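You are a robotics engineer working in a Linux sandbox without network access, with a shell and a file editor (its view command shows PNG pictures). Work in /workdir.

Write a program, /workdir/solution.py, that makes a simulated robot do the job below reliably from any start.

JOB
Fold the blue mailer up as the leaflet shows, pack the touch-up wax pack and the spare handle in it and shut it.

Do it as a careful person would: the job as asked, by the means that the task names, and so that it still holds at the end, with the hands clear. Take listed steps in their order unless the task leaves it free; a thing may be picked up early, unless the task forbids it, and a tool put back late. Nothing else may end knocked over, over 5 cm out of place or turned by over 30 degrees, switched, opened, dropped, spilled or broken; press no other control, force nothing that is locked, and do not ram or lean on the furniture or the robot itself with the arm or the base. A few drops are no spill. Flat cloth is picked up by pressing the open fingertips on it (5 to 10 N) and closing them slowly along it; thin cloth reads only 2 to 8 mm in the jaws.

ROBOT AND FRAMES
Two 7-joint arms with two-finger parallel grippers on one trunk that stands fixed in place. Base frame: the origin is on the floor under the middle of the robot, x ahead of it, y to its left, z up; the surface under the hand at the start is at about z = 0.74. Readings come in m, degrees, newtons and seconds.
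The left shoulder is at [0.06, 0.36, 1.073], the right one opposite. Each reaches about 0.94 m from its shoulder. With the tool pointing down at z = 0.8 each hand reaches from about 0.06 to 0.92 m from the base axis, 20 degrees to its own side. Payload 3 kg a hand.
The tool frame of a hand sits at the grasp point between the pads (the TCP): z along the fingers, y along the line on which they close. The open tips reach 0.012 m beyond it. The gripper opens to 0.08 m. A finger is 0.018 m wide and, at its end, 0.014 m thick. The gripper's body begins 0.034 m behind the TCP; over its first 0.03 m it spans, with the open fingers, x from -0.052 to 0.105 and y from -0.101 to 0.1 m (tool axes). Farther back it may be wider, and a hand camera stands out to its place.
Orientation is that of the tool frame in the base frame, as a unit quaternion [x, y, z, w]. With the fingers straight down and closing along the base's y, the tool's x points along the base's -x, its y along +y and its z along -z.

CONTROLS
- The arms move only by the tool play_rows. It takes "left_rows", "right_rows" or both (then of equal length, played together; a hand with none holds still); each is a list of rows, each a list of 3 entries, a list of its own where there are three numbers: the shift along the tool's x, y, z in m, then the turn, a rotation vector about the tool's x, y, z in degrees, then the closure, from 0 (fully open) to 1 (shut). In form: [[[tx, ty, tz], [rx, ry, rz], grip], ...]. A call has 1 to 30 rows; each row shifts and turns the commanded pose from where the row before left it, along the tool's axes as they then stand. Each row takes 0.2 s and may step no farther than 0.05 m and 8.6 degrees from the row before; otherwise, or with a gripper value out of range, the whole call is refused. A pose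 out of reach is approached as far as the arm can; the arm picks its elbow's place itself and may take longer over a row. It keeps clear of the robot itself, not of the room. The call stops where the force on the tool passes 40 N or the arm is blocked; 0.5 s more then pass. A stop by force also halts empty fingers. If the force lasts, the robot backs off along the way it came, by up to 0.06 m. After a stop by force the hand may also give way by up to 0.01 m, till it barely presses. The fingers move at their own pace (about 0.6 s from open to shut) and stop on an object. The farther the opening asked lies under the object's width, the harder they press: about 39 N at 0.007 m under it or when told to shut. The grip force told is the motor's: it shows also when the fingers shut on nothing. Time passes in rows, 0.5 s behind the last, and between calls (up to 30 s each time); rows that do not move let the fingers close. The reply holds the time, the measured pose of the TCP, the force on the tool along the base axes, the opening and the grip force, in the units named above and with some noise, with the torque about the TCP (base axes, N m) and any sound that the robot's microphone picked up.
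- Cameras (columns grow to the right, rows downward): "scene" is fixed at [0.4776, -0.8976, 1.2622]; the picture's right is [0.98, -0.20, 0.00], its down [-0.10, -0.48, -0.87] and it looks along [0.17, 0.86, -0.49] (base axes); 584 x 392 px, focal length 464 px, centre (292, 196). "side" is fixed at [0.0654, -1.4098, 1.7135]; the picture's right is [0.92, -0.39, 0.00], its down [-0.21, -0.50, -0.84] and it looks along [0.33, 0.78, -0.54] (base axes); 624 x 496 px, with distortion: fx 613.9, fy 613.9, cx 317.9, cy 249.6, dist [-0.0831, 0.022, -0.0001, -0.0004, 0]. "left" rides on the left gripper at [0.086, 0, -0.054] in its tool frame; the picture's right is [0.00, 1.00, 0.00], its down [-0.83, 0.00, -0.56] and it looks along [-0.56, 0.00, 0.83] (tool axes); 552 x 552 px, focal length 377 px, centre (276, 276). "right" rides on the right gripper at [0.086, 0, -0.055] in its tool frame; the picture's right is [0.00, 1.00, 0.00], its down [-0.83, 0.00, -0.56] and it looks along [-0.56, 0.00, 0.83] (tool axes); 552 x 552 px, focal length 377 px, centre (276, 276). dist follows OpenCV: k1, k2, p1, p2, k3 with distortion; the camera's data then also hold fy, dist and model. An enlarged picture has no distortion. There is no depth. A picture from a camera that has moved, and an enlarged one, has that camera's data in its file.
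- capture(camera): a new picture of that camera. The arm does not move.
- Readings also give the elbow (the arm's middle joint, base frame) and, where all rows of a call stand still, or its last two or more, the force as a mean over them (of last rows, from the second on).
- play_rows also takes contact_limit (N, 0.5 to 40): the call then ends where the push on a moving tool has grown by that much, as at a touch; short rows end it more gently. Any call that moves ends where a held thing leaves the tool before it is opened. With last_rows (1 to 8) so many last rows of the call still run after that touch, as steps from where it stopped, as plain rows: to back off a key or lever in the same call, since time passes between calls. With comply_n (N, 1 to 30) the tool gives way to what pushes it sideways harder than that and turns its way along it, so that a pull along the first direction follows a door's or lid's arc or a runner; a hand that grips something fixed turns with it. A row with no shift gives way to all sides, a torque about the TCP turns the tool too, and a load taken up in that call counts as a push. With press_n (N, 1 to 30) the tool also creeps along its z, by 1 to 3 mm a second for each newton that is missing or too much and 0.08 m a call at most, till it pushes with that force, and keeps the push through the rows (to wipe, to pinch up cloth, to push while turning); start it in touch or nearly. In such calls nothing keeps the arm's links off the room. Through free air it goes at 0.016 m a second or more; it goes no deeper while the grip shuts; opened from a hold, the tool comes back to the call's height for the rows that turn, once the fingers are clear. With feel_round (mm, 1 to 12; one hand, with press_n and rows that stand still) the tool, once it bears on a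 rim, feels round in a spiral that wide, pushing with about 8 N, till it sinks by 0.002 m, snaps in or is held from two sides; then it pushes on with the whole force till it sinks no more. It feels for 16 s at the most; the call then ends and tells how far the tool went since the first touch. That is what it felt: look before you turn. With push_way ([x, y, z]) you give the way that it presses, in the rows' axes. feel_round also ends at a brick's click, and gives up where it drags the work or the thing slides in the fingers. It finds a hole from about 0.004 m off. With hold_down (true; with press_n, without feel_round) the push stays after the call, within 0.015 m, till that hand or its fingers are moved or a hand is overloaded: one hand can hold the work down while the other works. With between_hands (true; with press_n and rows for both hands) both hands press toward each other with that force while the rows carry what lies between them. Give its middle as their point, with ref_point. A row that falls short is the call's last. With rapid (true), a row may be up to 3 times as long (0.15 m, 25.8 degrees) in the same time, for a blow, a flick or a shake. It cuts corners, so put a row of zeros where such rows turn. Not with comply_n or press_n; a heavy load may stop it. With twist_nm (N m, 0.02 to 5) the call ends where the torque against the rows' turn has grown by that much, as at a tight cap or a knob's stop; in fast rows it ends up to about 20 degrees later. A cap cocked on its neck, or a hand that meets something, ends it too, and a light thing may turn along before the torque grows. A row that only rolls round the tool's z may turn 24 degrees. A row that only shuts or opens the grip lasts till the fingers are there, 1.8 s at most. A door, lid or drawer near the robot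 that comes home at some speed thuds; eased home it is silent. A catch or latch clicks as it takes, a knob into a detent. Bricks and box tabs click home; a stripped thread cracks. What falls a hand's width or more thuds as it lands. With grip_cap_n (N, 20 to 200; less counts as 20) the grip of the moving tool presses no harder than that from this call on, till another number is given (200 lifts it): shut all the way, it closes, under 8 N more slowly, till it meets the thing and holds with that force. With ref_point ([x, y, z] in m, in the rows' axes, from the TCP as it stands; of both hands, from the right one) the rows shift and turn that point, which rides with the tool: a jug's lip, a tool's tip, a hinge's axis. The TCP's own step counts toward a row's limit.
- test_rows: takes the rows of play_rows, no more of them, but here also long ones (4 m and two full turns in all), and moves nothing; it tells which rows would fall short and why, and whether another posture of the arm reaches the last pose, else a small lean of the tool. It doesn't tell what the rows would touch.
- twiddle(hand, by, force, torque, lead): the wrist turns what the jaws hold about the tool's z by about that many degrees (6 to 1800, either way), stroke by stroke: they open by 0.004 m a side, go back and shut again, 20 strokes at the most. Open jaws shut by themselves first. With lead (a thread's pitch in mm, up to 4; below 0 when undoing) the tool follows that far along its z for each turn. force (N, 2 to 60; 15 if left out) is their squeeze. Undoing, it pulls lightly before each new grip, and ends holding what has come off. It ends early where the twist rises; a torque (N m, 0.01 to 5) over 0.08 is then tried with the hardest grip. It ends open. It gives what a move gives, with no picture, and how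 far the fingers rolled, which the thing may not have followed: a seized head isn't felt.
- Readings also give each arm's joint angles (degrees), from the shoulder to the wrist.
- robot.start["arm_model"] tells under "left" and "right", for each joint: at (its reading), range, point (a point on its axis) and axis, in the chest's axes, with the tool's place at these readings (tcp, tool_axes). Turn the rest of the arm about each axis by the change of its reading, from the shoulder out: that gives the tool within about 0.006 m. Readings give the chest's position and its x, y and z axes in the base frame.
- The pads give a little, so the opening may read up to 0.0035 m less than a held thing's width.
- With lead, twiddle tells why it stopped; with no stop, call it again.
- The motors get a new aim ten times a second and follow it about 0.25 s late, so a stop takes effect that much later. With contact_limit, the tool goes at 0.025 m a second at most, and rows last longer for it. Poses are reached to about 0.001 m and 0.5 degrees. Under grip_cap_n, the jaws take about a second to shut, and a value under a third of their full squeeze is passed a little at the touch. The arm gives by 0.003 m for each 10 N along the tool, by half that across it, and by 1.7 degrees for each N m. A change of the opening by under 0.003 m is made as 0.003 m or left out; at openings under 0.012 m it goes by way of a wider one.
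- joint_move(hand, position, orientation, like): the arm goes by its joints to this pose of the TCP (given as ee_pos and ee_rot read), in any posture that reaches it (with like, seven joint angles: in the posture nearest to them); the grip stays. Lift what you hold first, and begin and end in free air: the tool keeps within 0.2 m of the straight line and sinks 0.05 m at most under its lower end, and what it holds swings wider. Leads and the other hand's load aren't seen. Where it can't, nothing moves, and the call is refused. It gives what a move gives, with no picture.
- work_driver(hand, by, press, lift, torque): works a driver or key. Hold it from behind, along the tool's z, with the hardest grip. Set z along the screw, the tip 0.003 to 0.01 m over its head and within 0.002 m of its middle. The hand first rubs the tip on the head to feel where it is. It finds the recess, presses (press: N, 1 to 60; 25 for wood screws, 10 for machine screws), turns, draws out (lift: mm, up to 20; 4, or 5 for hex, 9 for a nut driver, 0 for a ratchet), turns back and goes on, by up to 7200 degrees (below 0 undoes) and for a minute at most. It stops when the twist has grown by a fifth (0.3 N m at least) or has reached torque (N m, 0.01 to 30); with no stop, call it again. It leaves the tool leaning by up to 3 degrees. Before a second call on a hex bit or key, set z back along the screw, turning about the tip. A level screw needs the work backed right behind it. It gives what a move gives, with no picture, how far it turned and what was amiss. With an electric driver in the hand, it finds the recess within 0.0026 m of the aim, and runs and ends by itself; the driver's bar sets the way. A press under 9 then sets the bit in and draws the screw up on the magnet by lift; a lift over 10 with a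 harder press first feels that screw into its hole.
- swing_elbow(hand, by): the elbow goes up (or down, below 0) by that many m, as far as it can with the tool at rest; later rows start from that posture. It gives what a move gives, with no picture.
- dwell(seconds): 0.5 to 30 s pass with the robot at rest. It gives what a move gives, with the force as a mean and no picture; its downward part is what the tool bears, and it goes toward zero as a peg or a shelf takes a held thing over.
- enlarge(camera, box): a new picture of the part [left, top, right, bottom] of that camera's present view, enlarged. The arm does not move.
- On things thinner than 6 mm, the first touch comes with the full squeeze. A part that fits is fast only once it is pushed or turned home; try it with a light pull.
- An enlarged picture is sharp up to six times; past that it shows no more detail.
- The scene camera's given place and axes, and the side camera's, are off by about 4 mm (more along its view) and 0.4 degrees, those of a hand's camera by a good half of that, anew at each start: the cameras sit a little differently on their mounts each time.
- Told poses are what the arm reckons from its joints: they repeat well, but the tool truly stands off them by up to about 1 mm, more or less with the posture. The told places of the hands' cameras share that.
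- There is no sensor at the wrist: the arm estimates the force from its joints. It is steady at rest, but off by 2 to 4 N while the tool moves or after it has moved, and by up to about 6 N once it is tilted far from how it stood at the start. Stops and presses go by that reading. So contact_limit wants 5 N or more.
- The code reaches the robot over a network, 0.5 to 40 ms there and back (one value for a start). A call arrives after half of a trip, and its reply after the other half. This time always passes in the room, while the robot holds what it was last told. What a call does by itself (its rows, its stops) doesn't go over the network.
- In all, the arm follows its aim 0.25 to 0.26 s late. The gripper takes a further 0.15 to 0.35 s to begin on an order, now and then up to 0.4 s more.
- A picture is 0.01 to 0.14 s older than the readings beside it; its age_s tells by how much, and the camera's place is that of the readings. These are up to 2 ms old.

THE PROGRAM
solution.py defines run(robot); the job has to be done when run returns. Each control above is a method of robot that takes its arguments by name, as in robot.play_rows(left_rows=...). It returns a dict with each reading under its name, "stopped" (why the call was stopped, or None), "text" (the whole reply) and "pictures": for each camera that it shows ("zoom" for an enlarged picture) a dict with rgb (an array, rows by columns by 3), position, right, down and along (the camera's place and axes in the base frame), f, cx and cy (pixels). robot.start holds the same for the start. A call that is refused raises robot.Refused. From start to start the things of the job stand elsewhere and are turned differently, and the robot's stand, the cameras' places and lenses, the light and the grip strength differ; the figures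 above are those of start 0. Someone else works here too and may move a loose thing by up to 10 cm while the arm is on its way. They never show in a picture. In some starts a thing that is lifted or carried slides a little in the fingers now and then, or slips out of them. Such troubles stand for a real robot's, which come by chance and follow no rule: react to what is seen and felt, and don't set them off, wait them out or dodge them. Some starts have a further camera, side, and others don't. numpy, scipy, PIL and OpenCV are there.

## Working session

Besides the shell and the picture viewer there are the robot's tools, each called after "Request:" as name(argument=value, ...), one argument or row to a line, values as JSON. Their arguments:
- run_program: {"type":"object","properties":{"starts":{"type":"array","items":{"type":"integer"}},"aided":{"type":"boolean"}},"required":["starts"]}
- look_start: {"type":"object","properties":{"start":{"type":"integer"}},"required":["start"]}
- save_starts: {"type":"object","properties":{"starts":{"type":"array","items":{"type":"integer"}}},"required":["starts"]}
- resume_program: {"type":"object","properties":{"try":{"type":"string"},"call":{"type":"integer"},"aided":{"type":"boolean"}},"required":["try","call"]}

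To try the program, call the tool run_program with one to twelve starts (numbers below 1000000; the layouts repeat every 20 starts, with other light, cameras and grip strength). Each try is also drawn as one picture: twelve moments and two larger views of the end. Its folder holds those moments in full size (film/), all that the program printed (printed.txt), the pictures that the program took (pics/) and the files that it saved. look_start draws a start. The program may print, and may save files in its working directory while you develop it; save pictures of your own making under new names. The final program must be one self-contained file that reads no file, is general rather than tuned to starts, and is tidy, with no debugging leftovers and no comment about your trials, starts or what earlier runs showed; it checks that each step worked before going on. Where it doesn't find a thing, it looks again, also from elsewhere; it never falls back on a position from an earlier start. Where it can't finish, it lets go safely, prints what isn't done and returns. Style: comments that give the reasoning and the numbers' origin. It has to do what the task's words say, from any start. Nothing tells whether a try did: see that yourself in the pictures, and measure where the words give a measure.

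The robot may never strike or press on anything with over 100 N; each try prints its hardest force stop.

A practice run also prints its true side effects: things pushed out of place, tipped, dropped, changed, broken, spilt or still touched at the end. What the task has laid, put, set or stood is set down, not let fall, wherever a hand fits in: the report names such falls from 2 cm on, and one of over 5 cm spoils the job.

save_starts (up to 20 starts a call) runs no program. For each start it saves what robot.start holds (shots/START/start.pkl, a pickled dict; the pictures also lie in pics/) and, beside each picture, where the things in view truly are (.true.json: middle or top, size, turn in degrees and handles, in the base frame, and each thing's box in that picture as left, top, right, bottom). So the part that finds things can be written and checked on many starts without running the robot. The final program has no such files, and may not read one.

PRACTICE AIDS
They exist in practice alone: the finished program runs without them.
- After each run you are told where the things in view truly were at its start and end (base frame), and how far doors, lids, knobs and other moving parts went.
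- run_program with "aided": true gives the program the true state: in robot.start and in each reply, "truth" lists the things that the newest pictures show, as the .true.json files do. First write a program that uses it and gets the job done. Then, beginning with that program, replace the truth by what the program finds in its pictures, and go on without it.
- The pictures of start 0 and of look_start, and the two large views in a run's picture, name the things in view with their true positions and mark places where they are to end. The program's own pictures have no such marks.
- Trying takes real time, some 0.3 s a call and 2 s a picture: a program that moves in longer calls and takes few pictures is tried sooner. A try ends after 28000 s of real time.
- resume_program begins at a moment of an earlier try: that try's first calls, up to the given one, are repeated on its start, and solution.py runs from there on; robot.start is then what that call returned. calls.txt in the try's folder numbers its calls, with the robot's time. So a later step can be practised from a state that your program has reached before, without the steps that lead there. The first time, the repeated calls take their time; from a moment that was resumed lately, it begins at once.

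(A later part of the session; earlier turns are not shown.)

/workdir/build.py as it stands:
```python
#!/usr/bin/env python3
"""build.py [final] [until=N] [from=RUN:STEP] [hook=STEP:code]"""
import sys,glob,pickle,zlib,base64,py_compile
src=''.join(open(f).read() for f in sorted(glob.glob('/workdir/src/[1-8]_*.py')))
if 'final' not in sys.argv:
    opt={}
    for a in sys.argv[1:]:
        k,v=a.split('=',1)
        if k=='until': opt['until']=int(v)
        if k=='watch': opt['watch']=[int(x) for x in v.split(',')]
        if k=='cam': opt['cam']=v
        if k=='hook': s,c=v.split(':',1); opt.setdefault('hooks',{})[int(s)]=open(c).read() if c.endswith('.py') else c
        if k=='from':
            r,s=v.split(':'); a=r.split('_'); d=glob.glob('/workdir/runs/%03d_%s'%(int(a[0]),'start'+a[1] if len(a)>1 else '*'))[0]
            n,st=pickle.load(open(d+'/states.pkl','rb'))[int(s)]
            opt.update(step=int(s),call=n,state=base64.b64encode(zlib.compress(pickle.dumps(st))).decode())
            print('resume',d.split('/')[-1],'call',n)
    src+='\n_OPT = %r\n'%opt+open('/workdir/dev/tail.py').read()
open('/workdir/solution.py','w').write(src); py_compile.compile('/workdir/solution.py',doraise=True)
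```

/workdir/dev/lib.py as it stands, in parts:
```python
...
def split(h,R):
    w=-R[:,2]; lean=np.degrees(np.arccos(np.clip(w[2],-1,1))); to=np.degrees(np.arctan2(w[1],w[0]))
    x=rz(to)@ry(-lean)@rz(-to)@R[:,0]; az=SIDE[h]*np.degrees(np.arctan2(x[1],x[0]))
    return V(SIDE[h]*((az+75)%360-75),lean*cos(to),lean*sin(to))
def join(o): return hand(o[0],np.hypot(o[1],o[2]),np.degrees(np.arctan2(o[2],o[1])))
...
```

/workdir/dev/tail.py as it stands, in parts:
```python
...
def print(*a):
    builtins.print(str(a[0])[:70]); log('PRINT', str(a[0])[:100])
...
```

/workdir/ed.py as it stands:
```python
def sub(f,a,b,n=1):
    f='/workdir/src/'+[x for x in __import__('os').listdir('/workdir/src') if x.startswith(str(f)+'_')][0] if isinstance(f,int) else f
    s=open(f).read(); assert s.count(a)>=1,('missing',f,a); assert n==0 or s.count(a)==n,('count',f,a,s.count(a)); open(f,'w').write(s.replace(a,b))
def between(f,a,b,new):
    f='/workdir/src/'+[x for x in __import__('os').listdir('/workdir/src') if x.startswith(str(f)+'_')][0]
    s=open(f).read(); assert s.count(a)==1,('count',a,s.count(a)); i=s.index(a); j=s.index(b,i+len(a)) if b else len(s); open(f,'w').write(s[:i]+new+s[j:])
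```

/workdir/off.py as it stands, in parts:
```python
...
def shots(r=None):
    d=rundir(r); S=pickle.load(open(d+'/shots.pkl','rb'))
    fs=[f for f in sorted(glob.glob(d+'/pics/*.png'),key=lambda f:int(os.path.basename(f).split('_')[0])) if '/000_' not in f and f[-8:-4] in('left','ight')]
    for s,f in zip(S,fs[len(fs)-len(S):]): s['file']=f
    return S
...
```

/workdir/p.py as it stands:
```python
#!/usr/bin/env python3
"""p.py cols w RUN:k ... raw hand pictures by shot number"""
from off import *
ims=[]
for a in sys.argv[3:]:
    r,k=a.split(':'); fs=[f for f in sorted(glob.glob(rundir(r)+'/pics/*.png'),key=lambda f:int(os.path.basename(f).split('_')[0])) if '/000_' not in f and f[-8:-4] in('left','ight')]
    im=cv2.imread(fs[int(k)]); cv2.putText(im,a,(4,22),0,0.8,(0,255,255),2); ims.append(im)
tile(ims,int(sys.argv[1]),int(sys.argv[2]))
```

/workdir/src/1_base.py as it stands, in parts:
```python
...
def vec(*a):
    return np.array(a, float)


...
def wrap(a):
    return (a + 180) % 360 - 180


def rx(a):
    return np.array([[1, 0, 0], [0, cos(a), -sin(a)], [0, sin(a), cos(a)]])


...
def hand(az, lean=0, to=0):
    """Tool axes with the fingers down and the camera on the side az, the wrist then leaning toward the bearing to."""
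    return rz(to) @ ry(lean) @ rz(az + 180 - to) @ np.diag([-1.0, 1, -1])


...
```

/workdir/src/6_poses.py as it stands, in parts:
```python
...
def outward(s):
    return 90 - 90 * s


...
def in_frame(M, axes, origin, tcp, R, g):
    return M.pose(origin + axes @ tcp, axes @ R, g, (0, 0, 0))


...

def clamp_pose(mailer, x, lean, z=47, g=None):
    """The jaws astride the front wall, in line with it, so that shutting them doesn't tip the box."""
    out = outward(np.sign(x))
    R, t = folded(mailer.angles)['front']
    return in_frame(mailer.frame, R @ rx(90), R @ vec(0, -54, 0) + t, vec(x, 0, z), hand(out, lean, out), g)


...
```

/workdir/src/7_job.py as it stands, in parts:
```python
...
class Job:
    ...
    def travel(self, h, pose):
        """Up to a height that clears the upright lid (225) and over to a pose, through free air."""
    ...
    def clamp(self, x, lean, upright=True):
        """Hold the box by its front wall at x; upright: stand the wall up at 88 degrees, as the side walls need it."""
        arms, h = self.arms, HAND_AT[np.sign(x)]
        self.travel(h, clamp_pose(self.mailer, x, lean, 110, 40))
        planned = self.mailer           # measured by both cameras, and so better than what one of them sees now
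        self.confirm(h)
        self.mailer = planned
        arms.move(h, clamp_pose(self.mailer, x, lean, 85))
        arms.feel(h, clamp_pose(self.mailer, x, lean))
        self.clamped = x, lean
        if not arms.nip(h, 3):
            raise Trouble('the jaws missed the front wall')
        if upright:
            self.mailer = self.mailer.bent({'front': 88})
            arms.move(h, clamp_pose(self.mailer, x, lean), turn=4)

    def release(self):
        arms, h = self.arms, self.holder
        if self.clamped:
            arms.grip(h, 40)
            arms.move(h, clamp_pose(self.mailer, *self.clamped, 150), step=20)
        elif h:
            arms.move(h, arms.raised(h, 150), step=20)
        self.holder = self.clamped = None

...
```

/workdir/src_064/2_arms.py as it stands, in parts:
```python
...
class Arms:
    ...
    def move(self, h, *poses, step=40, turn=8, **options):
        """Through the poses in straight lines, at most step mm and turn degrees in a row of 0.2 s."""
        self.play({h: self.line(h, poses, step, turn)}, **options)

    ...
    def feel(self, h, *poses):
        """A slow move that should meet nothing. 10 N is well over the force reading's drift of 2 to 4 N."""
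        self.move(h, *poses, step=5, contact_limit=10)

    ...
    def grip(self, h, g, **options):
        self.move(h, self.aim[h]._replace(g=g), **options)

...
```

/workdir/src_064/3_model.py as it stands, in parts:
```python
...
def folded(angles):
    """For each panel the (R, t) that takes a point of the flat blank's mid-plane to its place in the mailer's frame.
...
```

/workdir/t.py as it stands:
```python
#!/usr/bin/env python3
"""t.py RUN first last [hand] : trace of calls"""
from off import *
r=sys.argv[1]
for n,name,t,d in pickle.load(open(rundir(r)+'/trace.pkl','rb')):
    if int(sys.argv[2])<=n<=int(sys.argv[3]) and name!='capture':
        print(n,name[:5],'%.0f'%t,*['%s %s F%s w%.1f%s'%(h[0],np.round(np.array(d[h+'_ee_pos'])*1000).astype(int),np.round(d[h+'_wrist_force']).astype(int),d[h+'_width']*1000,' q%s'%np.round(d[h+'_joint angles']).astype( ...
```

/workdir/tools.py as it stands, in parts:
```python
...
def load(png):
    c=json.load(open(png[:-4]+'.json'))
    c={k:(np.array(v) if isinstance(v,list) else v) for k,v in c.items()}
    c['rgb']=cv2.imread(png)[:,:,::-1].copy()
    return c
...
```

View /workdir/runs/067_start41/film.png

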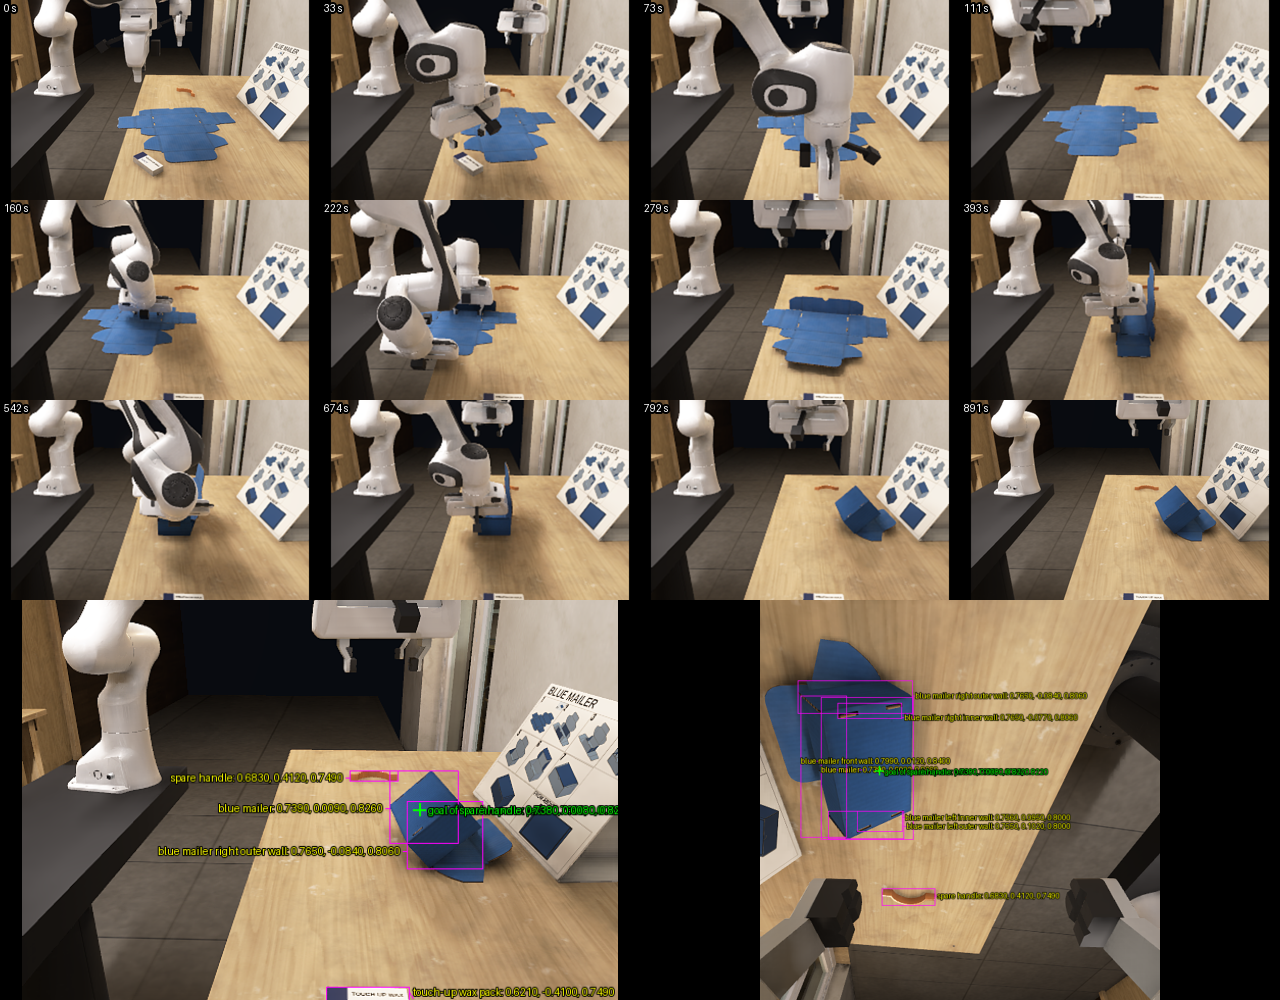

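```bash
cd /workdir && ./p.py 3 420 67_41:67 67_41:68 67_41:69 67_41:70 67_41:71 67_41:72; ./t.py 67_41 466 472 left "A=lid,tuck flap,back wall,left lid wing" | cut -c1-200; for s in 40 42 43 44 45 46 47; do ./L 67_$s 400 | grep -A3 "== 16" | cut -c1-90; done
```

```text
466 dwell 768 l [ 583  160 1057] F[-3 -2  2] w79.9 6.4 -0.7 None 93.8
468 dwell 769 l [ 583  160 1057] F[-3 -2  2] w79.9 6.4 -0.7 None 93.8
470 play_ 772 l [555  16 853] F[-2 -3  7] w39.9 87.3 48.3 89.1 93.8
471 play_ 772 l [554  16 851] F[-2 -3  6] w39.9 86.6 53.6 89.2 93.8
472 dwell 774 l [554  16 851] F[-2 -3  5] w39.9 86.5 54.4 89.3 93.8
== 16 folding the right wing  #448 t=747 peak=5
  v67,68 0.80 1s (601.2 0.4 -90.0) err[-0.7 0.9 0.3] F90 L1 B91 be+89 be-89 fe-89 fe+89 o+
  v69 0.85 0s (600.9 2.2 -90.4) err[-2.6 0.8 0.1] F90 L3 B89 be+89 be-89 fe-89 fe+89 o+90 
  v70 0.87 0s (600.2 2.7 -90.0) err[-3.5 -0.8 0.0] F89 L3 B90 be+89 be-89 fe-89 fe+89 o+90
== 16 folding the right wing  #449 t=759 peak=4
  v67,68 0.80 0s (633.7 -6.0 -89.3) err[1.7 -0.3 0.1] F90 L2 B91 be+89 be-89 fe-89 fe+89 o
  v69 0.86 0s (635.2 -2.8 -90.2) err[-1.5 1.2 -0.7] F89 L3 B90 be+89 be-89 fe-89 fe+89 o+9
  v70 0.85 0s (633.5 -2.1 -89.1) err[-2.2 -0.5 0.4] F89 L2 B91 be+89 be-89 fe-89 fe+89 o+9
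== 16 folding the right wing  #421 t=737 peak=5
  v63,64 0.77 1s (601.4 -3.6 -90.3) err[1.9 1.4 0.3] F90 L2(4) B92 be+89 be-89 fe-89 fe+89
  v65 0.83 0s (602.2 0.0 -91.3) err[-1.3 1.2 -0.8] F90 L3 B90 be+89 be-89 fe-89 fe+89 o+90
  v66 0.84 0s (601.0 1.9 -90.4) err[-2.5 -0.0 0.2] F90 L3 B91 be+89 be-89 fe-89 fe+89 o+90
== 16 folding the right wing  #482 t=788 peak=5
  v71,72 0.78 1s (594.6 -0.2 -89.0) err[0.5 -1.4 0.4] F90 L0 B90 be+89 be-89 fe-89 fe+89 o
  v73 0.80 0s (597.3 1.9 -89.7) err[-1.4 1.3 -0.3] F90 L0 B91 be+89 be-89 fe-89 fe+89 o+90
  v74 0.84 0s (594.7 3.2 -88.7) err[-2.4 -1.1 0.4] F89 L1 B91 be+89 be-89 fe-89 fe+89 o+90
== 16 folding the right wing  #466 t=778 peak=3
  v71,72 0.79 0s (602.8 1.8 -89.0) err[-1.4 1.5 0.1] F90 L-2 B90 be+89 be-89 fe-89 fe+89 o
  v73 0.84 0s (603.8 2.6 -89.6) err[-2.3 2.7 -0.4] F91 L-1 B90 be+89 be-89 fe-89 fe+89 o+9
  v74 0.83 0s (602.7 4.3 -88.7) err[-3.3 0.7 0.1] F89 L-1 B91 be+89 be-89 fe-89 fe+89 o+90
== 16 folding the right wing  #431 t=727 peak=5
  v63,64 0.79 1s (607.0 -5.5 -91.1) err[0.8 2.3 -0.2] F89 L-2 B90 be+89 be-89 fe-89 fe+89 
  v65 0.87 0s (605.7 -4.9 -91.1) err[0.1 0.8 -0.2] F90 L-1 B89 be+89 be-89 fe-89 fe+89 o+9
  v66 0.84 0s (605.7 -4.4 -91.2) err[-1.0 -0.2 0.3] F90 L-1 B90 be+89 be-89 fe-89 fe+89 o+
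== 16 folding the right wing  #456 t=773 peak=4
  v68,69 0.80 0s (604.0 -3.4 -90.8) err[0.7 1.7 0.1] F90 L1 B91 be+89 be-89 fe-89 fe+89 o+
  v70 0.85 0s (603.6 -1.2 -91.1) err[-1.6 1.5 0.0] F90 L3 B89 be+89 be-89 fe-89 fe+89 o+90
  v71 0.87 0s (602.6 -0.3 -90.3) err[-2.5 -0.4 0.2] F89 L3 B90 be+89 be-89 fe-89 fe+89 o+9
```

View /workdir/view/a.png

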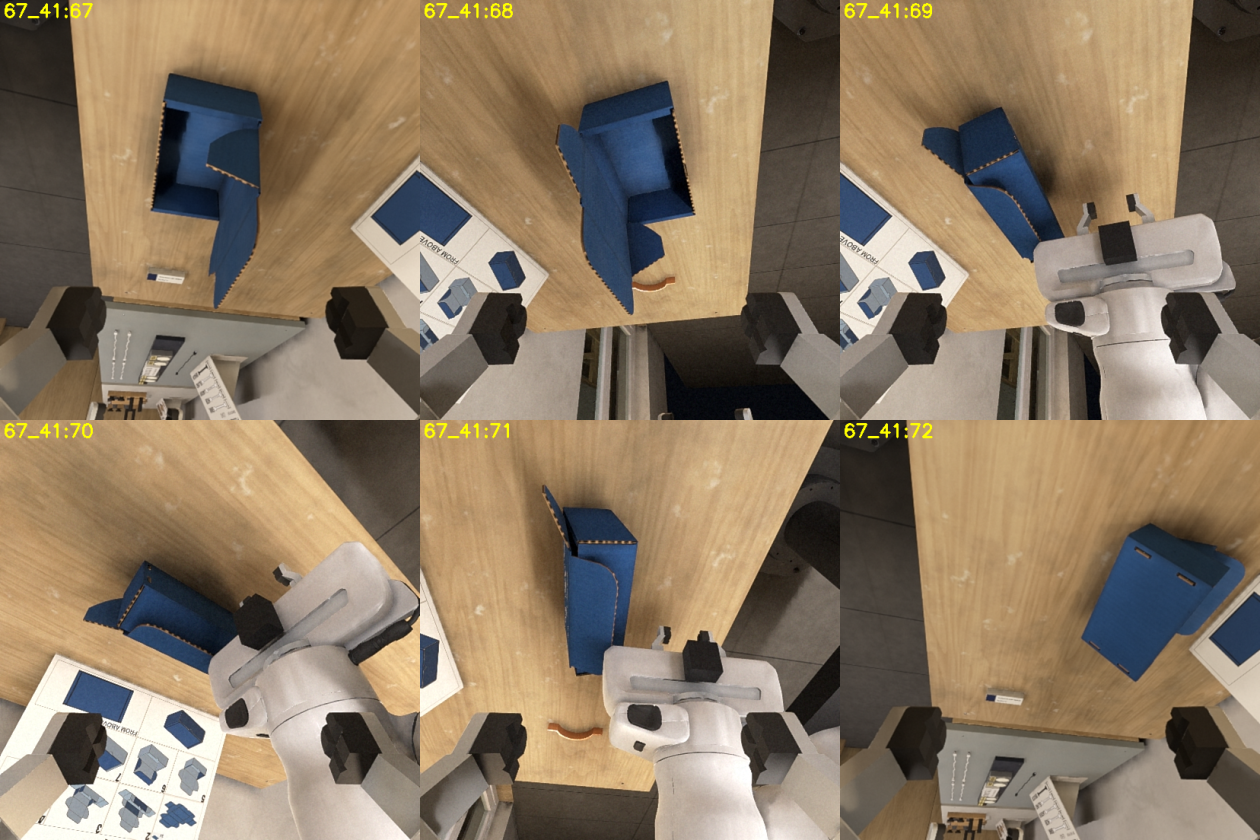

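```bash
cd /workdir && cat t.py; cat dev/tail.py; ls runs | tail -32
```

```text
#!/usr/bin/env python3
"""t.py RUN first last [hand] : trace of calls"""
from off import *
r=sys.argv[1]
for n,name,t,d in pickle.load(open(rundir(r)+'/trace.pkl','rb')):
    if int(sys.argv[2])<=n<=int(sys.argv[3]) and name!='capture':
        print(n,name[:5],'%.0f'%t,*['%s %s F%s w%.1f%s'%(h[0],np.round(np.array(d[h+'_ee_pos'])*1000).astype(int),np.round(d[h+'_wrist_force']).astype(int),d[h+'_width']*1000,' q%s'%np.round(d[h+'_joint angles']).astype(int) if 'q' in sys.argv else '') for h in SIDE if h in sys.argv or not set(SIDE)&set(sys.argv)],*['%s=%s'%(k,d['A'].get(k)) for a in sys.argv if a[:2]=='A=' for k in a[2:].split(',')][:0],*[d['A'].get(k) for a in sys.argv if a[:2]=='A=' for k in a[2:].split(',')])

# ======================================================================== development only
import pickle, time, base64, zlib, traceback, builtins
np.set_printoptions(precision=1, suppress=True, linewidth=220)
_log = open('log.txt', 'w')
def log(*a):
    _log.write(' '.join(str(x) for x in a) + '\n'); _log.flush()
def print(*a):
    builtins.print(str(a[0])[:70]); log('PRINT', str(a[0])[:100])
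def _short(n):
    if isinstance(n, str): return {'base': 'tip', 'front': 'F', 'back': 'B', 'lid': 'L', 'tuck': 'T'}[n]
    return {'front ear': 'fe', 'back ear': 'be', 'wing': 'w', 'outer': 'o', 'top': 't', 'inner': 'i'}[n[0]] + '+-'[n[1] < 0]
def _true_name(n):
    if isinstance(n, str): return {'base': '', 'front': 'front wall', 'back': 'back wall', 'lid': 'lid', 'tuck': 'tuck flap'}[n]
    return ('right ' if n[1] > 0 else 'left ') + {'wing': 'lid wing', 'outer': 'outer wall', 'top': 'wall top', 'inner': 'inner wall'}.get(n[0], n[0])
class _Proxy:
    def __init__(s, robot):
        s._r, s.start, s.Refused, s.n, s.T, s.fresh, s.t = robot, robot.start, robot.Refused, _OPT.get('call', 0), {}, set(), 0
        s.shots, s.peak, s.trace = [], 0, []
        s._note(robot.start)
    def _note(s, r):
        s.t = r.get('t', s.t)
        if 'truth' in r: s.fresh = set()
        for t in r.get('truth', []):
            n = t['name'].replace('blue mailer ', ''); s.T[n] = dict(t, t=s.t); s.fresh.add(n)
        for h in SIDE:
            if h + '_wrist_force' in r: s.peak = max(s.peak, np.linalg.norm(r[h + '_wrist_force']))
    def __getattr__(s, name):
        def call(**kw):
            try: r = getattr(s._r, name)(**kw)
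            except s.Refused as e:
                s.n += 1; log('  REFUSED', name, str(e)[:200]); raise
            s.n += 1; s._note(r)
            s.trace.append((s.n, name, s.t, {'A': {n: s.T[n]['now'] for n in s.fresh if 'now' in s.T[n]}, **{k: v for k, v in r.items() if k.startswith(('left_', 'right_'))}}))
            if r.get('stopped'): log('  STOP #%d' % s.n, r['stopped'][:90], np.array(r['left_wrist_force']), np.array(r['right_wrist_force']))
            for l in r['text'].split('\n'):
                if l.startswith('heard') or 'out of reach' in l: log('  #%d' % s.n, l[:170], *([np.round(r[h + k], 3).tolist() for h in SIDE for k in ('_ee_pos', '_joint angles')] if 'reach' in l else ()))
            if name in ('play_rows', 'joint_move') and _count[0] - 1 in _OPT.get('watch', ()):
                s.n += 1; s._r.capture(camera=_OPT.get('cam', 'scene'))
            return r
        return call
def _true_frame(P):
    m = P.T.get('blue mailer')
    if not m: return None
    A = [(0, 0)]; B = [m['centre'][:2]]
    for n, q in (('front wall', (0, -54)), ('back wall', (0, 54)), ('right outer wall', (93.2, 0)), ('left outer wall', (-93.2, 0))):
        if n in P.T and abs(P.T[n]['t'] - m['t']) < 0.5: A.append(q); B.append(P.T[n]['pivot'][:2])
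    A = np.array(A, float); B = np.array(B) * 1000; a = A - A.mean(0); b = B - B.mean(0); yaw = m['yaw']
    if len(A) > 2: yaw += np.clip(wrap(np.degrees(np.arctan2((a[:, 0] * b[:, 1] - a[:, 1] * b[:, 0]).sum(), (a * b).sum())) - yaw), -0.5, 0.5)
    return Frame(*(B - A @ rz(yaw)[:2, :2].T).mean(0), yaw)
Frame.__repr__ = lambda f: '(%.1f %.1f %.1f)' % (f.c[0], f.c[1], f.yaw)
def _describe(job, m):
    P = job.robot; T = _true_frame(P); s = repr(m.frame)
    if T: s += ' err[%.1f %.1f %.1f%s]' % (*((m.frame.c - T.c) @ T.R)[:2], wrap(m.frame.yaw - T.yaw), '' if P.t - P.T['blue mailer']['t'] < 2 else '?')
    for n, a in m.angles.items():
        if n == 'base' and not a: continue
        t = P.T.get(_true_name(n)); s += ' %s%.0f' % (_short(n), a)
        if t and P.t - t['t'] < 2 and abs(t['now'] - a) > 2.5: s += '(%.0f)' % t['now']
    return s
def _state(job):
    d = {k: v for k, v in vars(job).items() if k not in ('robot', 'arms')}
    def plain(v):
        if isinstance(v, Frame): return ('Frame', v.c[0], v.c[1], v.yaw)
        if isinstance(v, Mailer): return ('Mailer', plain(v.frame), v.angles)
        if isinstance(v, Pose): return ('Pose', *v)
        if isinstance(v, Lie): return ('Lie', [l is v for l in LIES].index(True))
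        if isinstance(v, Place): return ('Place', plain(v.lie), plain(v.frame))
        if type(v) is tuple and v and isinstance(v[0], Lie): return [plain(x) for x in v]
        if isinstance(v, dict): return {k: plain(x) for k, x in v.items()}
        return v
    return plain({'job': d, 'arms': {k: v for k, v in vars(job.arms).items() if k not in ('robot', 'reading')}})
def _revive(v):
    if isinstance(v, tuple) and v and isinstance(v[0], str):
        if v[0] == 'Frame': return Frame(*v[1:])
        if v[0] == 'Mailer': return Mailer(_revive(v[1]), v[2])
        if v[0] == 'Pose': return Pose(*v[1:])
        if v[0] == 'Item': return LIES[0 if v[1] == WAX else 2]
        if v[0] == 'Lie': return LIES[v[1]]
        if v[0] == 'Place': return Place(_revive(v[1]), _revive(v[2]))
    if isinstance(v, list): return tuple(_revive(x) for x in v)
    if isinstance(v, dict): return {k: _revive(x) for k, x in v.items()}
    return v
def _wrap(cls, name):
    def deco(f):
        old = getattr(cls, name); setattr(cls, name, lambda *a, **k: f(old, *a, **k))
    return deco
@_wrap(Job, 'shoot')
def _(old, job, h):
    v = old(job, h); r = dict(job.arms.reading); r.pop('truth', None); r.pop('arm_model', None)
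    r['pictures'] = {h: {k: x for k, x in r['pictures'][h].items() if k != 'rgb'}}
    v.k = len(job.robot.shots)
    job.robot.shots.append(dict(h=h, call=job.robot.n, reading=r, error=job.errors[h].copy(), truth=dict(job.robot.T), t=job.robot.t,
                                prior=job.mailer and (job.mailer.frame.c[0], job.mailer.frame.c[1], job.mailer.frame.yaw, dict(job.mailer.angles))))
    return v
@_wrap(Job, 'track')
def _(old, job, views, *a, **k):
    t0 = time.process_time(); m = old(job, views, *a, **k)
    for v in views: job.robot.shots[v.k]['fit'] = (m.frame.c[0], m.frame.c[1], m.frame.yaw, dict(m.angles))
    log('  v%s %.2f %.0fs' % (','.join(str(v.k) for v in views), agreement(m, views), time.process_time() - t0), _describe(job, m)); return m
_fit_item = fit_item
def fit_item(item, guess, views, *a, **k):
    f, o = _fit_item(item, guess, views, *a, **k); t = _P.T.get({'handle': 'spare handle', 'wax pack': 'touch-up wax pack'}[item.item])
    log('  v%s' % ','.join(str(v.k) for v in views), item.item, [l is item for l in LIES].index(True), f, '%.2f' % o, t and (t['centre'], t['yaw']) or ''); return f, o
@_wrap(Job, 'survey')
def _(old, job):
    try: old(job)
    finally: log('  edge', job.edge, job.errors, job.mailer and _describe(job, job.mailer))
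class _Enough(BaseException): pass
_states = {}
@_wrap(Job, 'attempt')
def _(old, job, what, *a, **k):
    P = job.robot; i = _count[0]; _count[0] += 1
    if i < _OPT.get('step', 0): return
    if i == _OPT.get('step', 0) and 'state' in _OPT:
        st = _revive(pickle.loads(zlib.decompress(base64.b64decode(_OPT['state']))))
        vars(job).update(st['job']); vars(job.arms).update(st['arms'])
        job.places = {n: Place(LIES[0 if n == WAX else 2], p) if isinstance(p, Frame) else p for n, p in job.places.items()}
    _states[i] = (P.n, _state(job))
    log('== %d %s  #%d t=%.0f peak=%.0f' % (i, what, P.n, P.t, P.peak)); P.peak = 0
    if i >= _OPT.get('until', 99): raise _Enough
    if i in _OPT.get('hooks', {}): exec(_OPT['hooks'][i], {**globals(), 'job': job})
    return old(job, what, *a, **k)
_count = [0]
_run = run
def run(robot):
    global _P
    _P = _Proxy(robot)
    try: _run(_P)
    except _Enough: pass
    except Exception: log(traceback.format_exc())
    finally:
        log('END #%d t=%.0f peak=%.0f cpu=%.0f' % (_P.n, _P.t, _P.peak, time.process_time()))
        pickle.dump(_states, open('states.pkl', 'wb')); pickle.dump(_P.shots, open('shots.pkl', 'wb')); pickle.dump(_P.trace, open('trace.pkl', 'wb'))
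059_start20
059_start22
059_start23
059_start31
059_start34
059_start35
060_start23
061_start21
061_start24
061_start25
061_start26
061_start27
061_start29
062_start29
063_start35
064_start21
064_start30
064_start32
064_start33
064_start36
064_start37
064_start38
065_start30
066_start35
067_start40
067_start41
067_start42
067_start43
067_start44
067_start45
067_start46
067_start47
```

```bash
cd /workdir && cat > x/c12.py <<'E'
from off import *
import glob,re,collections
runs=[d for d in sorted(glob.glob('/workdir/runs/06[147]_*')) if not d.endswith(('61_start21',))]
names=['front wall','back wall','lid','tuck flap','left front ear','left back ear','right front ear','right back ear','left outer wall','right outer wall','left lid wing','right lid wing']
st=collections.defaultdict(lambda:collections.defaultdict(list)); mv=collections.defaultdict(list)
for d in runs:
    tr=pickle.load(open(d+'/trace.pkl','rb')); S=pickle.load(open(d+'/states.pkl','rb')); sh=pickle.load(open(d+'/shots.pkl','rb'))
    ks=sorted(S); b=[S[k][0] for k in ks]+[10**6]
    for k,a,e in zip(ks,b,b[1:]):
        if d.endswith('41') and k>=16: continue
        for n in names:
            v=[t[3]['A'][n] for t in tr if a<t[0]<=e and n in t[3]['A']]
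            if v: st[k][n].append((min(v),max(v),v[-1]))
        P=[(np.array(s['truth']['blue mailer']['centre'])*1000,s['truth']['blue mailer']['yaw']) for s in sh if a-2<=s['call']<=e and 'blue mailer' in s['truth']]
        if len(P)>1: mv[k].append((max(np.linalg.norm(p[0]-P[0][0]) for p in P),max(abs(wrap(p[1]-P[0][1])) for p in P)))
for k in sorted(st):
    if k<3: continue
    m=np.array(mv[k]); print(k,'moved med %.0f max %.0f turn max %.0f'%(np.median(m[:,0]),m[:,0].max(),m[:,1].max()))
    out=[]
    for n in names:
        a=np.array(st[k][n])
        if len(a) and (a[:,1].max()-a[:,0].min())>5: out.append('%s[%.0f..%.0f end %.0f..%.0f]'%(''.join(w[0] for w in n.split()),a[:,0].min(),a[:,1].max(),a[:,2].min(),a[:,2].max()))
    print('   ',' '.join(out))
E
./r x/c12.py
```

```text
3 moved med 148 max 278 turn max 88
    fw[0..135 end 75..76]
4 moved med 1 max 2 turn max 0
    bw[-0..19 end 16..19] l[0..8 end 0..7]
5 moved med 178 max 187 turn max 8
    bw[16..149 end 85..87] l[0..20 end 1..8] lbe[-31..0 end -13..-11] rbe[-31..0 end -13..-11]
6 moved med 119 max 126 turn max 98
    bw[79..87 end 79..84] l[0..8 end 0..8]
7 moved med 1 max 2 turn max 0
    fw[71..88 end 88..88] bw[79..84 end 79..81] l[0..8 end 0..8] lfe[-1..155 end 84..88]
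8 moved med 0 max 1 turn max 0
    bw[72..81 end 73..78] l[0..8 end 0..8] lbe[-13..156 end 82..87]
9 moved med 1 max 4 turn max 1
    fw[75..88 end 87..88] bw[73..79 end 74..79] l[0..8 end 0..8] rfe[-1..155 end 84..88]
10 moved med 0 max 1 turn max 0
    bw[72..80 end 72..78] l[0..8 end 0..7] rbe[-13..158 end 84..88]
11 moved med 0 max 1 turn max 1
    fw[75..88 end 87..88] bw[72..78 end 73..77] l[0..7 end 0..7] row[0..72 end 34..36]
12 moved med 1 max 2 turn max 1
    bw[73..92 end 88..88] l[0..7 end 1..6] rfe[84..90 end 90..90] rbe[84..90 end 90..90] row[31..90 end 90..90] rlw[-0..6 end -0..2]
13 moved med 2 max 3 turn max 1
    l[1..6 end 1..6] lbe[82..88 end 82..87] low[0..73 end 35..36]
14 moved med 1 max 3 turn max 1
    l[-0..6 end -0..6] lfe[84..90 end 90..90] lbe[82..90 end 90..90] low[35..90 end 90..90]
15 moved med 0 max 2 turn max 1
    l[-4..6 end -1..6] llw[-1..165 end 154..165]
16 moved med 2 max 3 turn max 1
    l[-3..5 end -3..4] llw[88..95 end 88..95] rlw[1..163 end 158..163]
17 moved med 2 max 2 turn max 1
    l[-107..4 end -61..-59] tf[-4..108 end 59..60] llw[88..95 end 88..95]
18 moved med 0 max 1 turn max 1
    llw[88..95 end 88..95]
19 moved med 0 max 1 turn max 1
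    llw[88..95 end 88..95]
20 moved med 1 max 4 turn max 1
    l[-62..91 end 91..91] tf[59..120 end 88..88] llw[88..95 end 89..95]
```

```bash
cd /workdir && cp -r src src_067 && cat > x/ed1.py <<'E'
from ed import *
sub(6,'''def clamp_pose(mailer, x, lean, z=47, g=None):
    """The jaws astride the front wall, in line with it, so that shutting them doesn't tip the box."""
    out = outward(np.sign(x))
    R, t = folded(mailer.angles)['front']
    return in_frame(mailer.frame, R @ rx(90), R @ vec(0, -54, 0) + t, vec(x, 0, z), hand(out, lean, out), g)
''','''def clamp_pose(mailer, x, lean, g=None, y=0, z=47):
    """The jaws astride the front wall, in line with it, so that shutting them doesn't tip the box."""
    out = outward(np.sign(x))
    R, t = folded(mailer.angles)['front']
    return in_frame(mailer.frame, R @ rx(90), R @ vec(0, -54, 0) + t, vec(x, y, z), hand(out, lean, out), g)


def clamp_lane(mailer, x, lean, z):
    """The open hand on its way to or from the clamp. Over an upright wall its body reaches to within 7 of the back wall,
    and would land on the edge of a lid that leans forward; so it keeps as far to the front as the open jaws allow."""
    front = mailer.angles['front']
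    return clamp_pose(mailer, x, lean, np.interp(front, (70, 85), (40, 80)), np.interp(front, (70, 85), (0, -28)), z)
''')
sub(7,'''        self.travel(h, clamp_pose(self.mailer, x, lean, 110, 40))
''','''        self.travel(h, clamp_lane(self.mailer, x, lean, 110))
''')
sub(7,'''        arms.move(h, clamp_pose(self.mailer, x, lean, 85))
        arms.feel(h, clamp_pose(self.mailer, x, lean))
        self.clamped = x, lean
''','''        arms.move(h, clamp_lane(self.mailer, x, lean, 85))
        arms.feel(h, clamp_lane(self.mailer, x, lean, 47), clamp_pose(self.mailer, x, lean))
        self.clamped = x, lean
''')
sub(7,'''            arms.grip(h, 40)
            arms.move(h, clamp_pose(self.mailer, *self.clamped, 150), step=20)
''','''            lane = [clamp_lane(self.mailer, *self.clamped, z) for z in (47, 150)]
            arms.grip(h, lane[0].g)
            arms.move(h, *lane, step=20)
''')
E
./r x/ed1.py; grep -n "clamp_pose" src/*.py; ./L 67_44 400 | cut -c1-170 | sed -n '/== 18/,$p'; ./L 67_47 400 | cut -c1-170 | sed -n '/== 1 /,/== 3/p'; ./L 67_42 400 | cut -c1-170 | sed -n '/== 3 /,/== 4/p'
```

```text
src/6_poses.py:70:def clamp_pose(mailer, x, lean, g=None, y=0, z=47):
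src/6_poses.py:81:    return clamp_pose(mailer, x, lean, np.interp(front, (70, 85), (40, 80)), np.interp(front, (70, 85), (0, -28)), z)
src/7_job.py:353:        arms.feel(h, clamp_lane(self.mailer, x, lean, 47), clamp_pose(self.mailer, x, lean))
src/7_job.py:359:            arms.move(h, clamp_pose(self.mailer, x, lean), turn=4)
src/7_job.py:396:            self.arms.play({self.holder: [clamp_pose(mailer, *self.clamped, g=0) for mailer in way]})
src/7_job.py:674:        way = [clamp_pose(self.mailer.bent({'base': a}), *self.clamped) for a in steps(0, 44, 4)]
== 18 packing the wax pack  #534 t=875 peak=6
  v79,80 0.78 0s (594.7 1.9 -88.8) err[-0.9 -0.3 -0.0] F89 L-61 B91 be+89 be-89 fe-89 fe+89 o+90 t+88 i+91 o-90 t-88 i-91 w-91 w+92 T60
  v81 wax pack 0 (695.9 -443.0 0.2) 0.99 ([0.696, -0.443, 0.749], 0.0)
  v81 wax pack 1 (686.9 -441.8 12.2) 0.79 ([0.696, -0.443, 0.749], 0.0)
  v82 0.88 0s (592.8 -1.3 -88.6) err[2.2 -2.2 0.2] F90 L-60 B89 be+89 be-89 fe-89 fe+89 o+90 t+88 i+91 o-90 t-88 i-91 w-89 w+94 T60
== 19 packing the handle  #558 t=909 peak=3
  v84,85 0.78 0s (593.8 0.7 -88.5) err[0.2 -1.2 0.3] F89 L-60 B90 be+89 be-89 fe-89 fe+89 o+90 t+88 i+91 o-90 t-88 i-91 w-90 w+93 T60
  v86 handle 2 (787.8 413.3 5.6) 0.90 ([0.787, 0.414, 0.749], 5.0)
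  v86 handle 3 (748.8 415.7 165.3) 0.45 ([0.787, 0.414, 0.749], 5.0)
  v87 handle 2 (787.8 413.6 5.6) 0.89 ([0.787, 0.414, 0.749], 5.0)
  v87 handle 3 (750.3 417.3 163.5) 0.45 ([0.787, 0.414, 0.749], 5.0)
  v88 0.85 0s (597.0 2.6 -88.7) err[-1.5 2.0 0.1] F90 L-63 B93 be+89 be-89 fe-89 fe+89 o+90 t+88 i+91 o-90 t-88 i-91 w-92 w+91 T59
  STOP #582 stopped in row 13 (left hand): the force on the tool changed by as much as was asked; the  [ 2.2  0.9 -1.2] [-1.4  0.4  1.1]
  #585 left hand out of reach, approached as far as the arm can: row 1 [0.573, 0.002, 0.827] [55.9, 33.6, -20.1, 115.2, 12.7, 27.1, -60.1] [0.569, -0.165, 1.058] [7.0, -3
== 20 shutting the lid  #589 t=951 peak=5
  v90,91 0.76 0s (596.3 2.1 -88.9) err[-1.0 0.3 -0.1] F89 L-61 B91 be+89 be-89 fe-89 fe+89 o+90 t+88 i+91 o-90 t-88 i-91 w-91 w+92 T60
  v92 0.82 0s (597.9 2.5 -88.9) err[-1.5 1.9 -0.1] F88 L-63 B93 be+89 be-89 fe-89 fe+89 o+90 t+88 i+91 o-90 t-88 i-91 w-91 w+91 T59
  v93 0.81 0s (598.6 2.6 -88.8) err[-1.6 2.7 0.1] F87 L-63(-60) B93(90) be+89 be-89 fe-89 fe+89 o+90 t+88 i+91 o-90 t-88 i-91 w-93 w+92 T59
  v94 0.66 0s (596.3 2.4 -89.3) err[-1.5 0.4 -0.5] F89 L18 B90 be+89 be-89 fe-89 fe+89 o+90 t+88 i+91 o-90 t-88 i-91 w-93 w+92 T59
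  STOP #623 stopped in row 6 (right hand): the held thing left the tool; the commanded pose is now the [0.7 0.5 2.1] [-0.1 -1.6  2.9]
  v95,96 0.74 1s (598.0 0.4 -89.0) err[-1.1 -1.0 -0.2] F89 L82 B93 be+89 be-89 fe-89 fe+89 o+90 t+88 i+91 o-90 t-88 i-91 w-92 w+92 T96
  v97,98 0.72 1s (595.7 0.1 -89.0) err[-0.8 -3.2 -0.2] F91 L92 B86 be+89 be-89 fe-89 fe+89 o+90 t+88 i+91 o-90 t-88 i-91 w-92 w+92 T97
PRINT The mailer is folded, packed and shut.
END #643 t=1040 peak=17 cpu=20
== 1 setting the wax pack aside  #24 t=28 peak=5
  v6 wax pack 0 (831.8 -311.1 129.3) 0.99 ([0.832, -0.311, 0.749], 129.0)
  v6 wax pack 1 (837.7 -319.6 141.3) 0.79 ([0.832, -0.311, 0.749], 129.0)
PRINT setting the wax pack aside: the jaws missed the wax pack
  v7,8,9,10 wax pack 0 (799.7 -234.4 129.3) 0.98 ([0.799, -0.235, 0.749], 129.0)
  v7,8,9,10 wax pack 1 (793.9 -236.6 128.8) 0.86 ([0.799, -0.235, 0.749], 129.0)
  v11 wax pack 0 (798.3 -235.1 129.2) 0.99 ([0.799, -0.235, 0.749], 129.0)
  v11 wax pack 1 (804.7 -243.3 141.5) 0.79 ([0.799, -0.235, 0.749], 129.0)
== 2 setting the handle aside  #67 t=90 peak=3
  v12 handle 2 (540.3 306.5 25.3) 0.92 ([0.539, 0.306, 0.749], 25.0)
  v12 handle 3 (570.6 329.8 49.7) 0.44 ([0.539, 0.306, 0.749], 25.0)
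== 3 folding the front wall  #81 t=111 peak=2
== 3 folding the front wall  #50 t=70 peak=2
  v8,9 0.96 0s (613.2 23.2 -55.9) err[-0.6 -0.8 0.2]
  #74 left hand out of reach, approached as far as the arm can: row 1 [0.419, 0.174, 1.018] [41.1, -21.4, -13.5, 148.9, -6.2, 52.3, 35.6] [0.686, -0.122, 1.017] [-8.6, 28
  v12,13 0.96 0s (527.5 -51.6 -0.5) err[-1.3 0.4 0.0]
  v16,17 0.96 0s (521.7 -59.4 2.8) err[-1.6 -0.3 -0.1]
  v18 0.94 0s (521.7 -59.3 2.8) err[-1.5 -0.1 0.0]
  v19 0.95 0s (521.8 -59.4 2.8) err[-1.4 -0.1 0.0]
  v20,21 0.94 1s (522.5 -58.8 2.6) err[-1.6 0.2 0.1] F76
== 4 starting the back wall  #136 t=202 peak=20
```

```bash
cd /workdir && ./build.py from=67_41:16 until=18
```

```text
resume 067_start41 call 461
```

Request:
resume_program(
  try="067_start41",
  call=461,
  aided=true,
)

```text
start 41: the program ran to its end; ended at 853 s after 52 calls; force stops 0; side effects: none; picture: runs/068_start41/film.png
truly, at the start (base frame, m): blue mailer middle [0.618, 0.028, 0.741], turned -172.0 degrees; touch-up wax pack middle [0.531, -0.269, 0.749], turned -47.0 degrees; blue mailer inside top [0.618, 0.024, 0.743], turned -172.0 degrees; spare handle middle [0.684, 0.35, 0.749], turned 131.0 degrees; blue mailer right lid wing middle [0.539, -0.153, 0.741], turned to 0.0 degrees (shut 90.0, open 0.0); blue mailer right back ear middle [0.518, -0.071, 0.741], turned to 0.0 degrees (shut 90.0, open 0.0); blue mailer tuck flap middle [0.654, -0.216, 0.741], turned to -0.0 degrees (shut 90.0, open 0.0); blue mailer lid middle [0.643, -0.137, 0.741], turned to -0.0 degrees (shut 90.0, open 0.0); blue mailer front wall middle [0.606, 0.112, 0.741], turned to 0.0 degrees (shut 90.0, open 0.0); blue mailer left front ear middle [0.718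, 0.127, 0.741], turned to -0.0 degrees (shut 90.0, open 0.0); blue mailer back wall middle [0.63, -0.055, 0.741], turned to -0.0 degrees (shut 90.0, open 0.0); blue mailer right wall top middle [0.462, 0.005, 0.741], turned to -0.0 degrees (shut 90.0, open 0.0); blue mailer right outer wall middle [0.495, 0.01, 0.741], turned to -0.0 degrees (shut 90.0, open 0.0); blue mailer right inner wall middle [0.429, 0.0, 0.741], turned to -0.0 degrees (shut 90.0, open 0.0); blue mailer right front ear middle [0.493, 0.094, 0.741], turned to -0.0 degrees (shut 90.0, open 0.0); blue mailer left lid wing middle [0.746, -0.122, 0.741], turned to 0.0 degrees (shut 90.0, open 0.0)
truly, at the end (base frame, m): blue mailer middle [0.608, -0.003, 0.741], turned -89.0 degrees; touch-up wax pack middle [0.621, -0.41, 0.749], turned 0.0 degrees; blue mailer inside top [0.612, -0.003, 0.743], turned -89.0 degrees; spare handle middle [0.683, 0.412, 0.749], turned -179.0 degrees; blue mailer left lid wing middle [0.696, 0.079, 0.848], turned to 93.7 degrees (shut 90.0, open 0.0); blue mailer right lid wing middle [0.698, -0.082, 0.848], turned to 94.3 degrees (shut 90.0, open 0.0); blue mailer right wall top middle [0.609, -0.093, 0.803], turned to 88.5 degrees (shut 90.0, open 0.0); blue mailer left wall top middle [0.607, 0.087, 0.803], turned to 88.4 degrees (shut 90.0, open 0.0); blue mailer tuck flap middle [0.753, -0.001, 0.882], turned to 59.3 degrees (shut 90.0, open 0.0); blue mailer right outer wall middle [0.61, -0.096, 0.772], turned to 89.5 degrees (shut 90.0, open 0.0); blue mailer right front ear middle [0.579, -0.093, 0.771], turned to 89.5 degrees (shut 90.0, open 0.0); blue mailer left outer wall middle [0.607, 0.091, 0.772], turned to 89.5 degrees (shut 90.0, open 0.0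); blue mailer right inner wall middle [0.609, -0.089, 0.773], turned to 90.9 degrees (shut 90.0, open 0.0); blue mailer left inner wall middle [0.607, 0.084, 0.773], turned to 90.9 degrees (shut 90.0, open 0.0); blue mailer left front ear middle [0.576, 0.087, 0.771], turned to 89.5 degrees (shut 90.0, open 0.0); blue mailer right back ear middle [0.64, -0.093, 0.771], turned to 89.5 degrees (shut 90.0, open 0.0)
truly, parts that move: blue mailer right lid wing turns from 90 (shut) to 0 (open) degrees: 0 at the start, -0.4 to 164 on the way, 94.3 at the end; blue mailer right back ear turns from 90 (shut) to 0 (open) degrees: 0 at the start, -27.8 to 157.6 on the way, 89.5 at the end; blue mailer tuck flap turns from 90 (shut) to 0 (open) degrees: -0 at the start, -4.9 to 106.5 on the way, 59.3 at the end; blue mailer lid turns from 90 (shut) to 0 (open) degrees: -0 at the start, -106.1 to 19.6 on the way, -59.5 at the end; blue mailer front wall turns from 90 (shut) to 0 (open) degrees: 0 at the start, 0 to 134.2 on the way, 89.1 at the end; blue mailer left front ear turns from 90 (shut) to 0 (open) degrees: -0 at the start, -0.1 to 147.7 on the way, 89.5 at the end; blue mailer back wall turns from 90 (shut) to 0 (open) degrees: -0 at the start, -0 to 148.4 on the way, 89.6 at the end; blue mailer right wall top turns from 90 (shut) to 0 (open) degrees: -0 at the start, -0.2 to 98 on the way, 88.5 at the end
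```

```bash
cd /workdir; ./L 68_41 400 | cut -c1-150; ./t.py 68_41 461 490 left "A=lid,tuck flap,back wall,front wall" | cut -c1-200
```

```text
/workdir/runs/068_start41
== 16 folding the right wing  #461 t=761 peak=3
  v0,1 0.82 0s (608.2 -2.6 -89.1) err[-0.0 2.2 0.2] F90 L5 B90 be+89 be-89 fe-89 fe+89 o+90 t+88 i+91 o-90 t-88 i-91 w-94
  v2 0.85 0s (608.8 -0.8 -89.7) err[-1.8 2.9 -0.2] F89 L7 B89 be+89 be-89 fe-89 fe+89 o+90 t+88 i+91 o-90 t-88 i-91 w-94
  v3 0.86 0s (610.6 0.1 -89.0) err[-2.7 1.6 0.4] F89 L7 B90 be+89 be-89 fe-89 fe+89 o+90 t+88 i+91 o-90 t-88 i-91 w-94
  v4 0.87 0s (609.6 -0.3 -88.9) err[-2.3 0.8 0.2] F89 L6 B90 be+89 be-89 fe-89 fe+89 o+90 t+88 i+91 o-90 t-88 i-91 w-93 w+95
== 17 folding the tuck flap  #491 t=815 peak=4
  v5 0.87 0s (609.6 -0.2 -88.9) err[-2.3 0.8 0.2] F89 L6 B90 be+89 be-89 fe-89 fe+89 o+90 t+88 i+91 o-90 t-88 i-91 w-93 w+95
  v6,7 0.83 1s (610.5 -2.5 -89.1) err[-0.5 2.1 -0.0] F89 L-59 B89 be+89 be-89 fe-89 fe+89 o+90 t+88 i+91 o-90 t-88 i-91 w-93 w+94 T59
== 18 packing the wax pack  #513 t=853 peak=6
END #513 t=853 peak=0 cpu=3
462 play_ 762 l [ 583  161 1057] F[-2 -1  0] w79.9 6.3 None 89.3 89.2
463 play_ 764 l [ 583  161 1057] F[-1 -2  0] w79.9 6.3 -0.7 89.3 89.2
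464 play_ 767 l [ 583  160 1057] F[-1  0  1] w79.9 6.3 -0.7 None None
465 play_ 767 l [ 583  160 1057] F[-1  0  1] w79.9 6.3 -0.7 None None
466 dwell 768 l [ 583  161 1057] F[-1  0  1] w79.9 6.3 -0.7 None None
468 dwell 769 l [ 583  161 1057] F[-1  0  2] w79.9 6.3 -0.7 None None
470 play_ 772 l [524  19 851] F[-1 -1  0] w79.9 6.3 -0.7 None 89.2
471 play_ 773 l [526  18 850] F[-2 -1  2] w79.9 6.3 -0.7 None 89.2
472 dwell 774 l [526  19 851] F[-2 -1  2] w79.9 6.3 -0.7 None 89.2
474 play_ 775 l [526  18 825] F[-2 -1  2] w79.9 6.3 None 89.3 89.2
475 play_ 778 l [554  19 788] F[-2 -2  1] w79.9 6.3 None 89.3 89.2
476 play_ 780 l [554  19 788] F[-2 -1  1] w8.3 6.3 None 89.4 89.3
477 play_ 781 l [554  19 788] F[-2 -1  1] w4.3 6.5 None 89.4 89.4
478 play_ 782 l [554  19 788] F[-2 -1  1] w3.0 6.6 None 89.4 89.6
479 play_ 783 l [553  19 788] F[-2 -2 -1] w2.6 6.6 None 89.4 89.6
480 dwell 784 l [553  19 788] F[-1 -2  0] w2.6 6.6 None 89.4 89.6
482 play_ 791 l [553  19 788] F[-3 -3  0] w2.6 6.6 None 89.4 89.6
483 play_ 792 l [553  19 788] F[-1 -1  1] w2.6 6.6 None 89.4 89.6
484 play_ 794 l [553  19 788] F[-1 -1  2] w2.6 None None 89.4 89.6
485 play_ 798 l [553  20 789] F[0 2 2] w3.0 6.2 None None 90.0
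486 play_ 800 l [553  19 789] F[0 2 1] w3.0 3.6 None None 89.5
487 dwell 804 l [553  19 789] F[-1  2  1] w3.0 3.6 None None 89.5
488 play_ 808 l [553  19 788] F[-3 -2  2] w3.0 6.0 None 89.2 89.2
489 play_ 814 l [553  19 788] F[-3 -1  0] w2.6 6.0 None 89.3 89.2
490 dwell 815 l [553  19 788] F[-2 -2  0] w2.6 6.0 None 89.3 89.2
```

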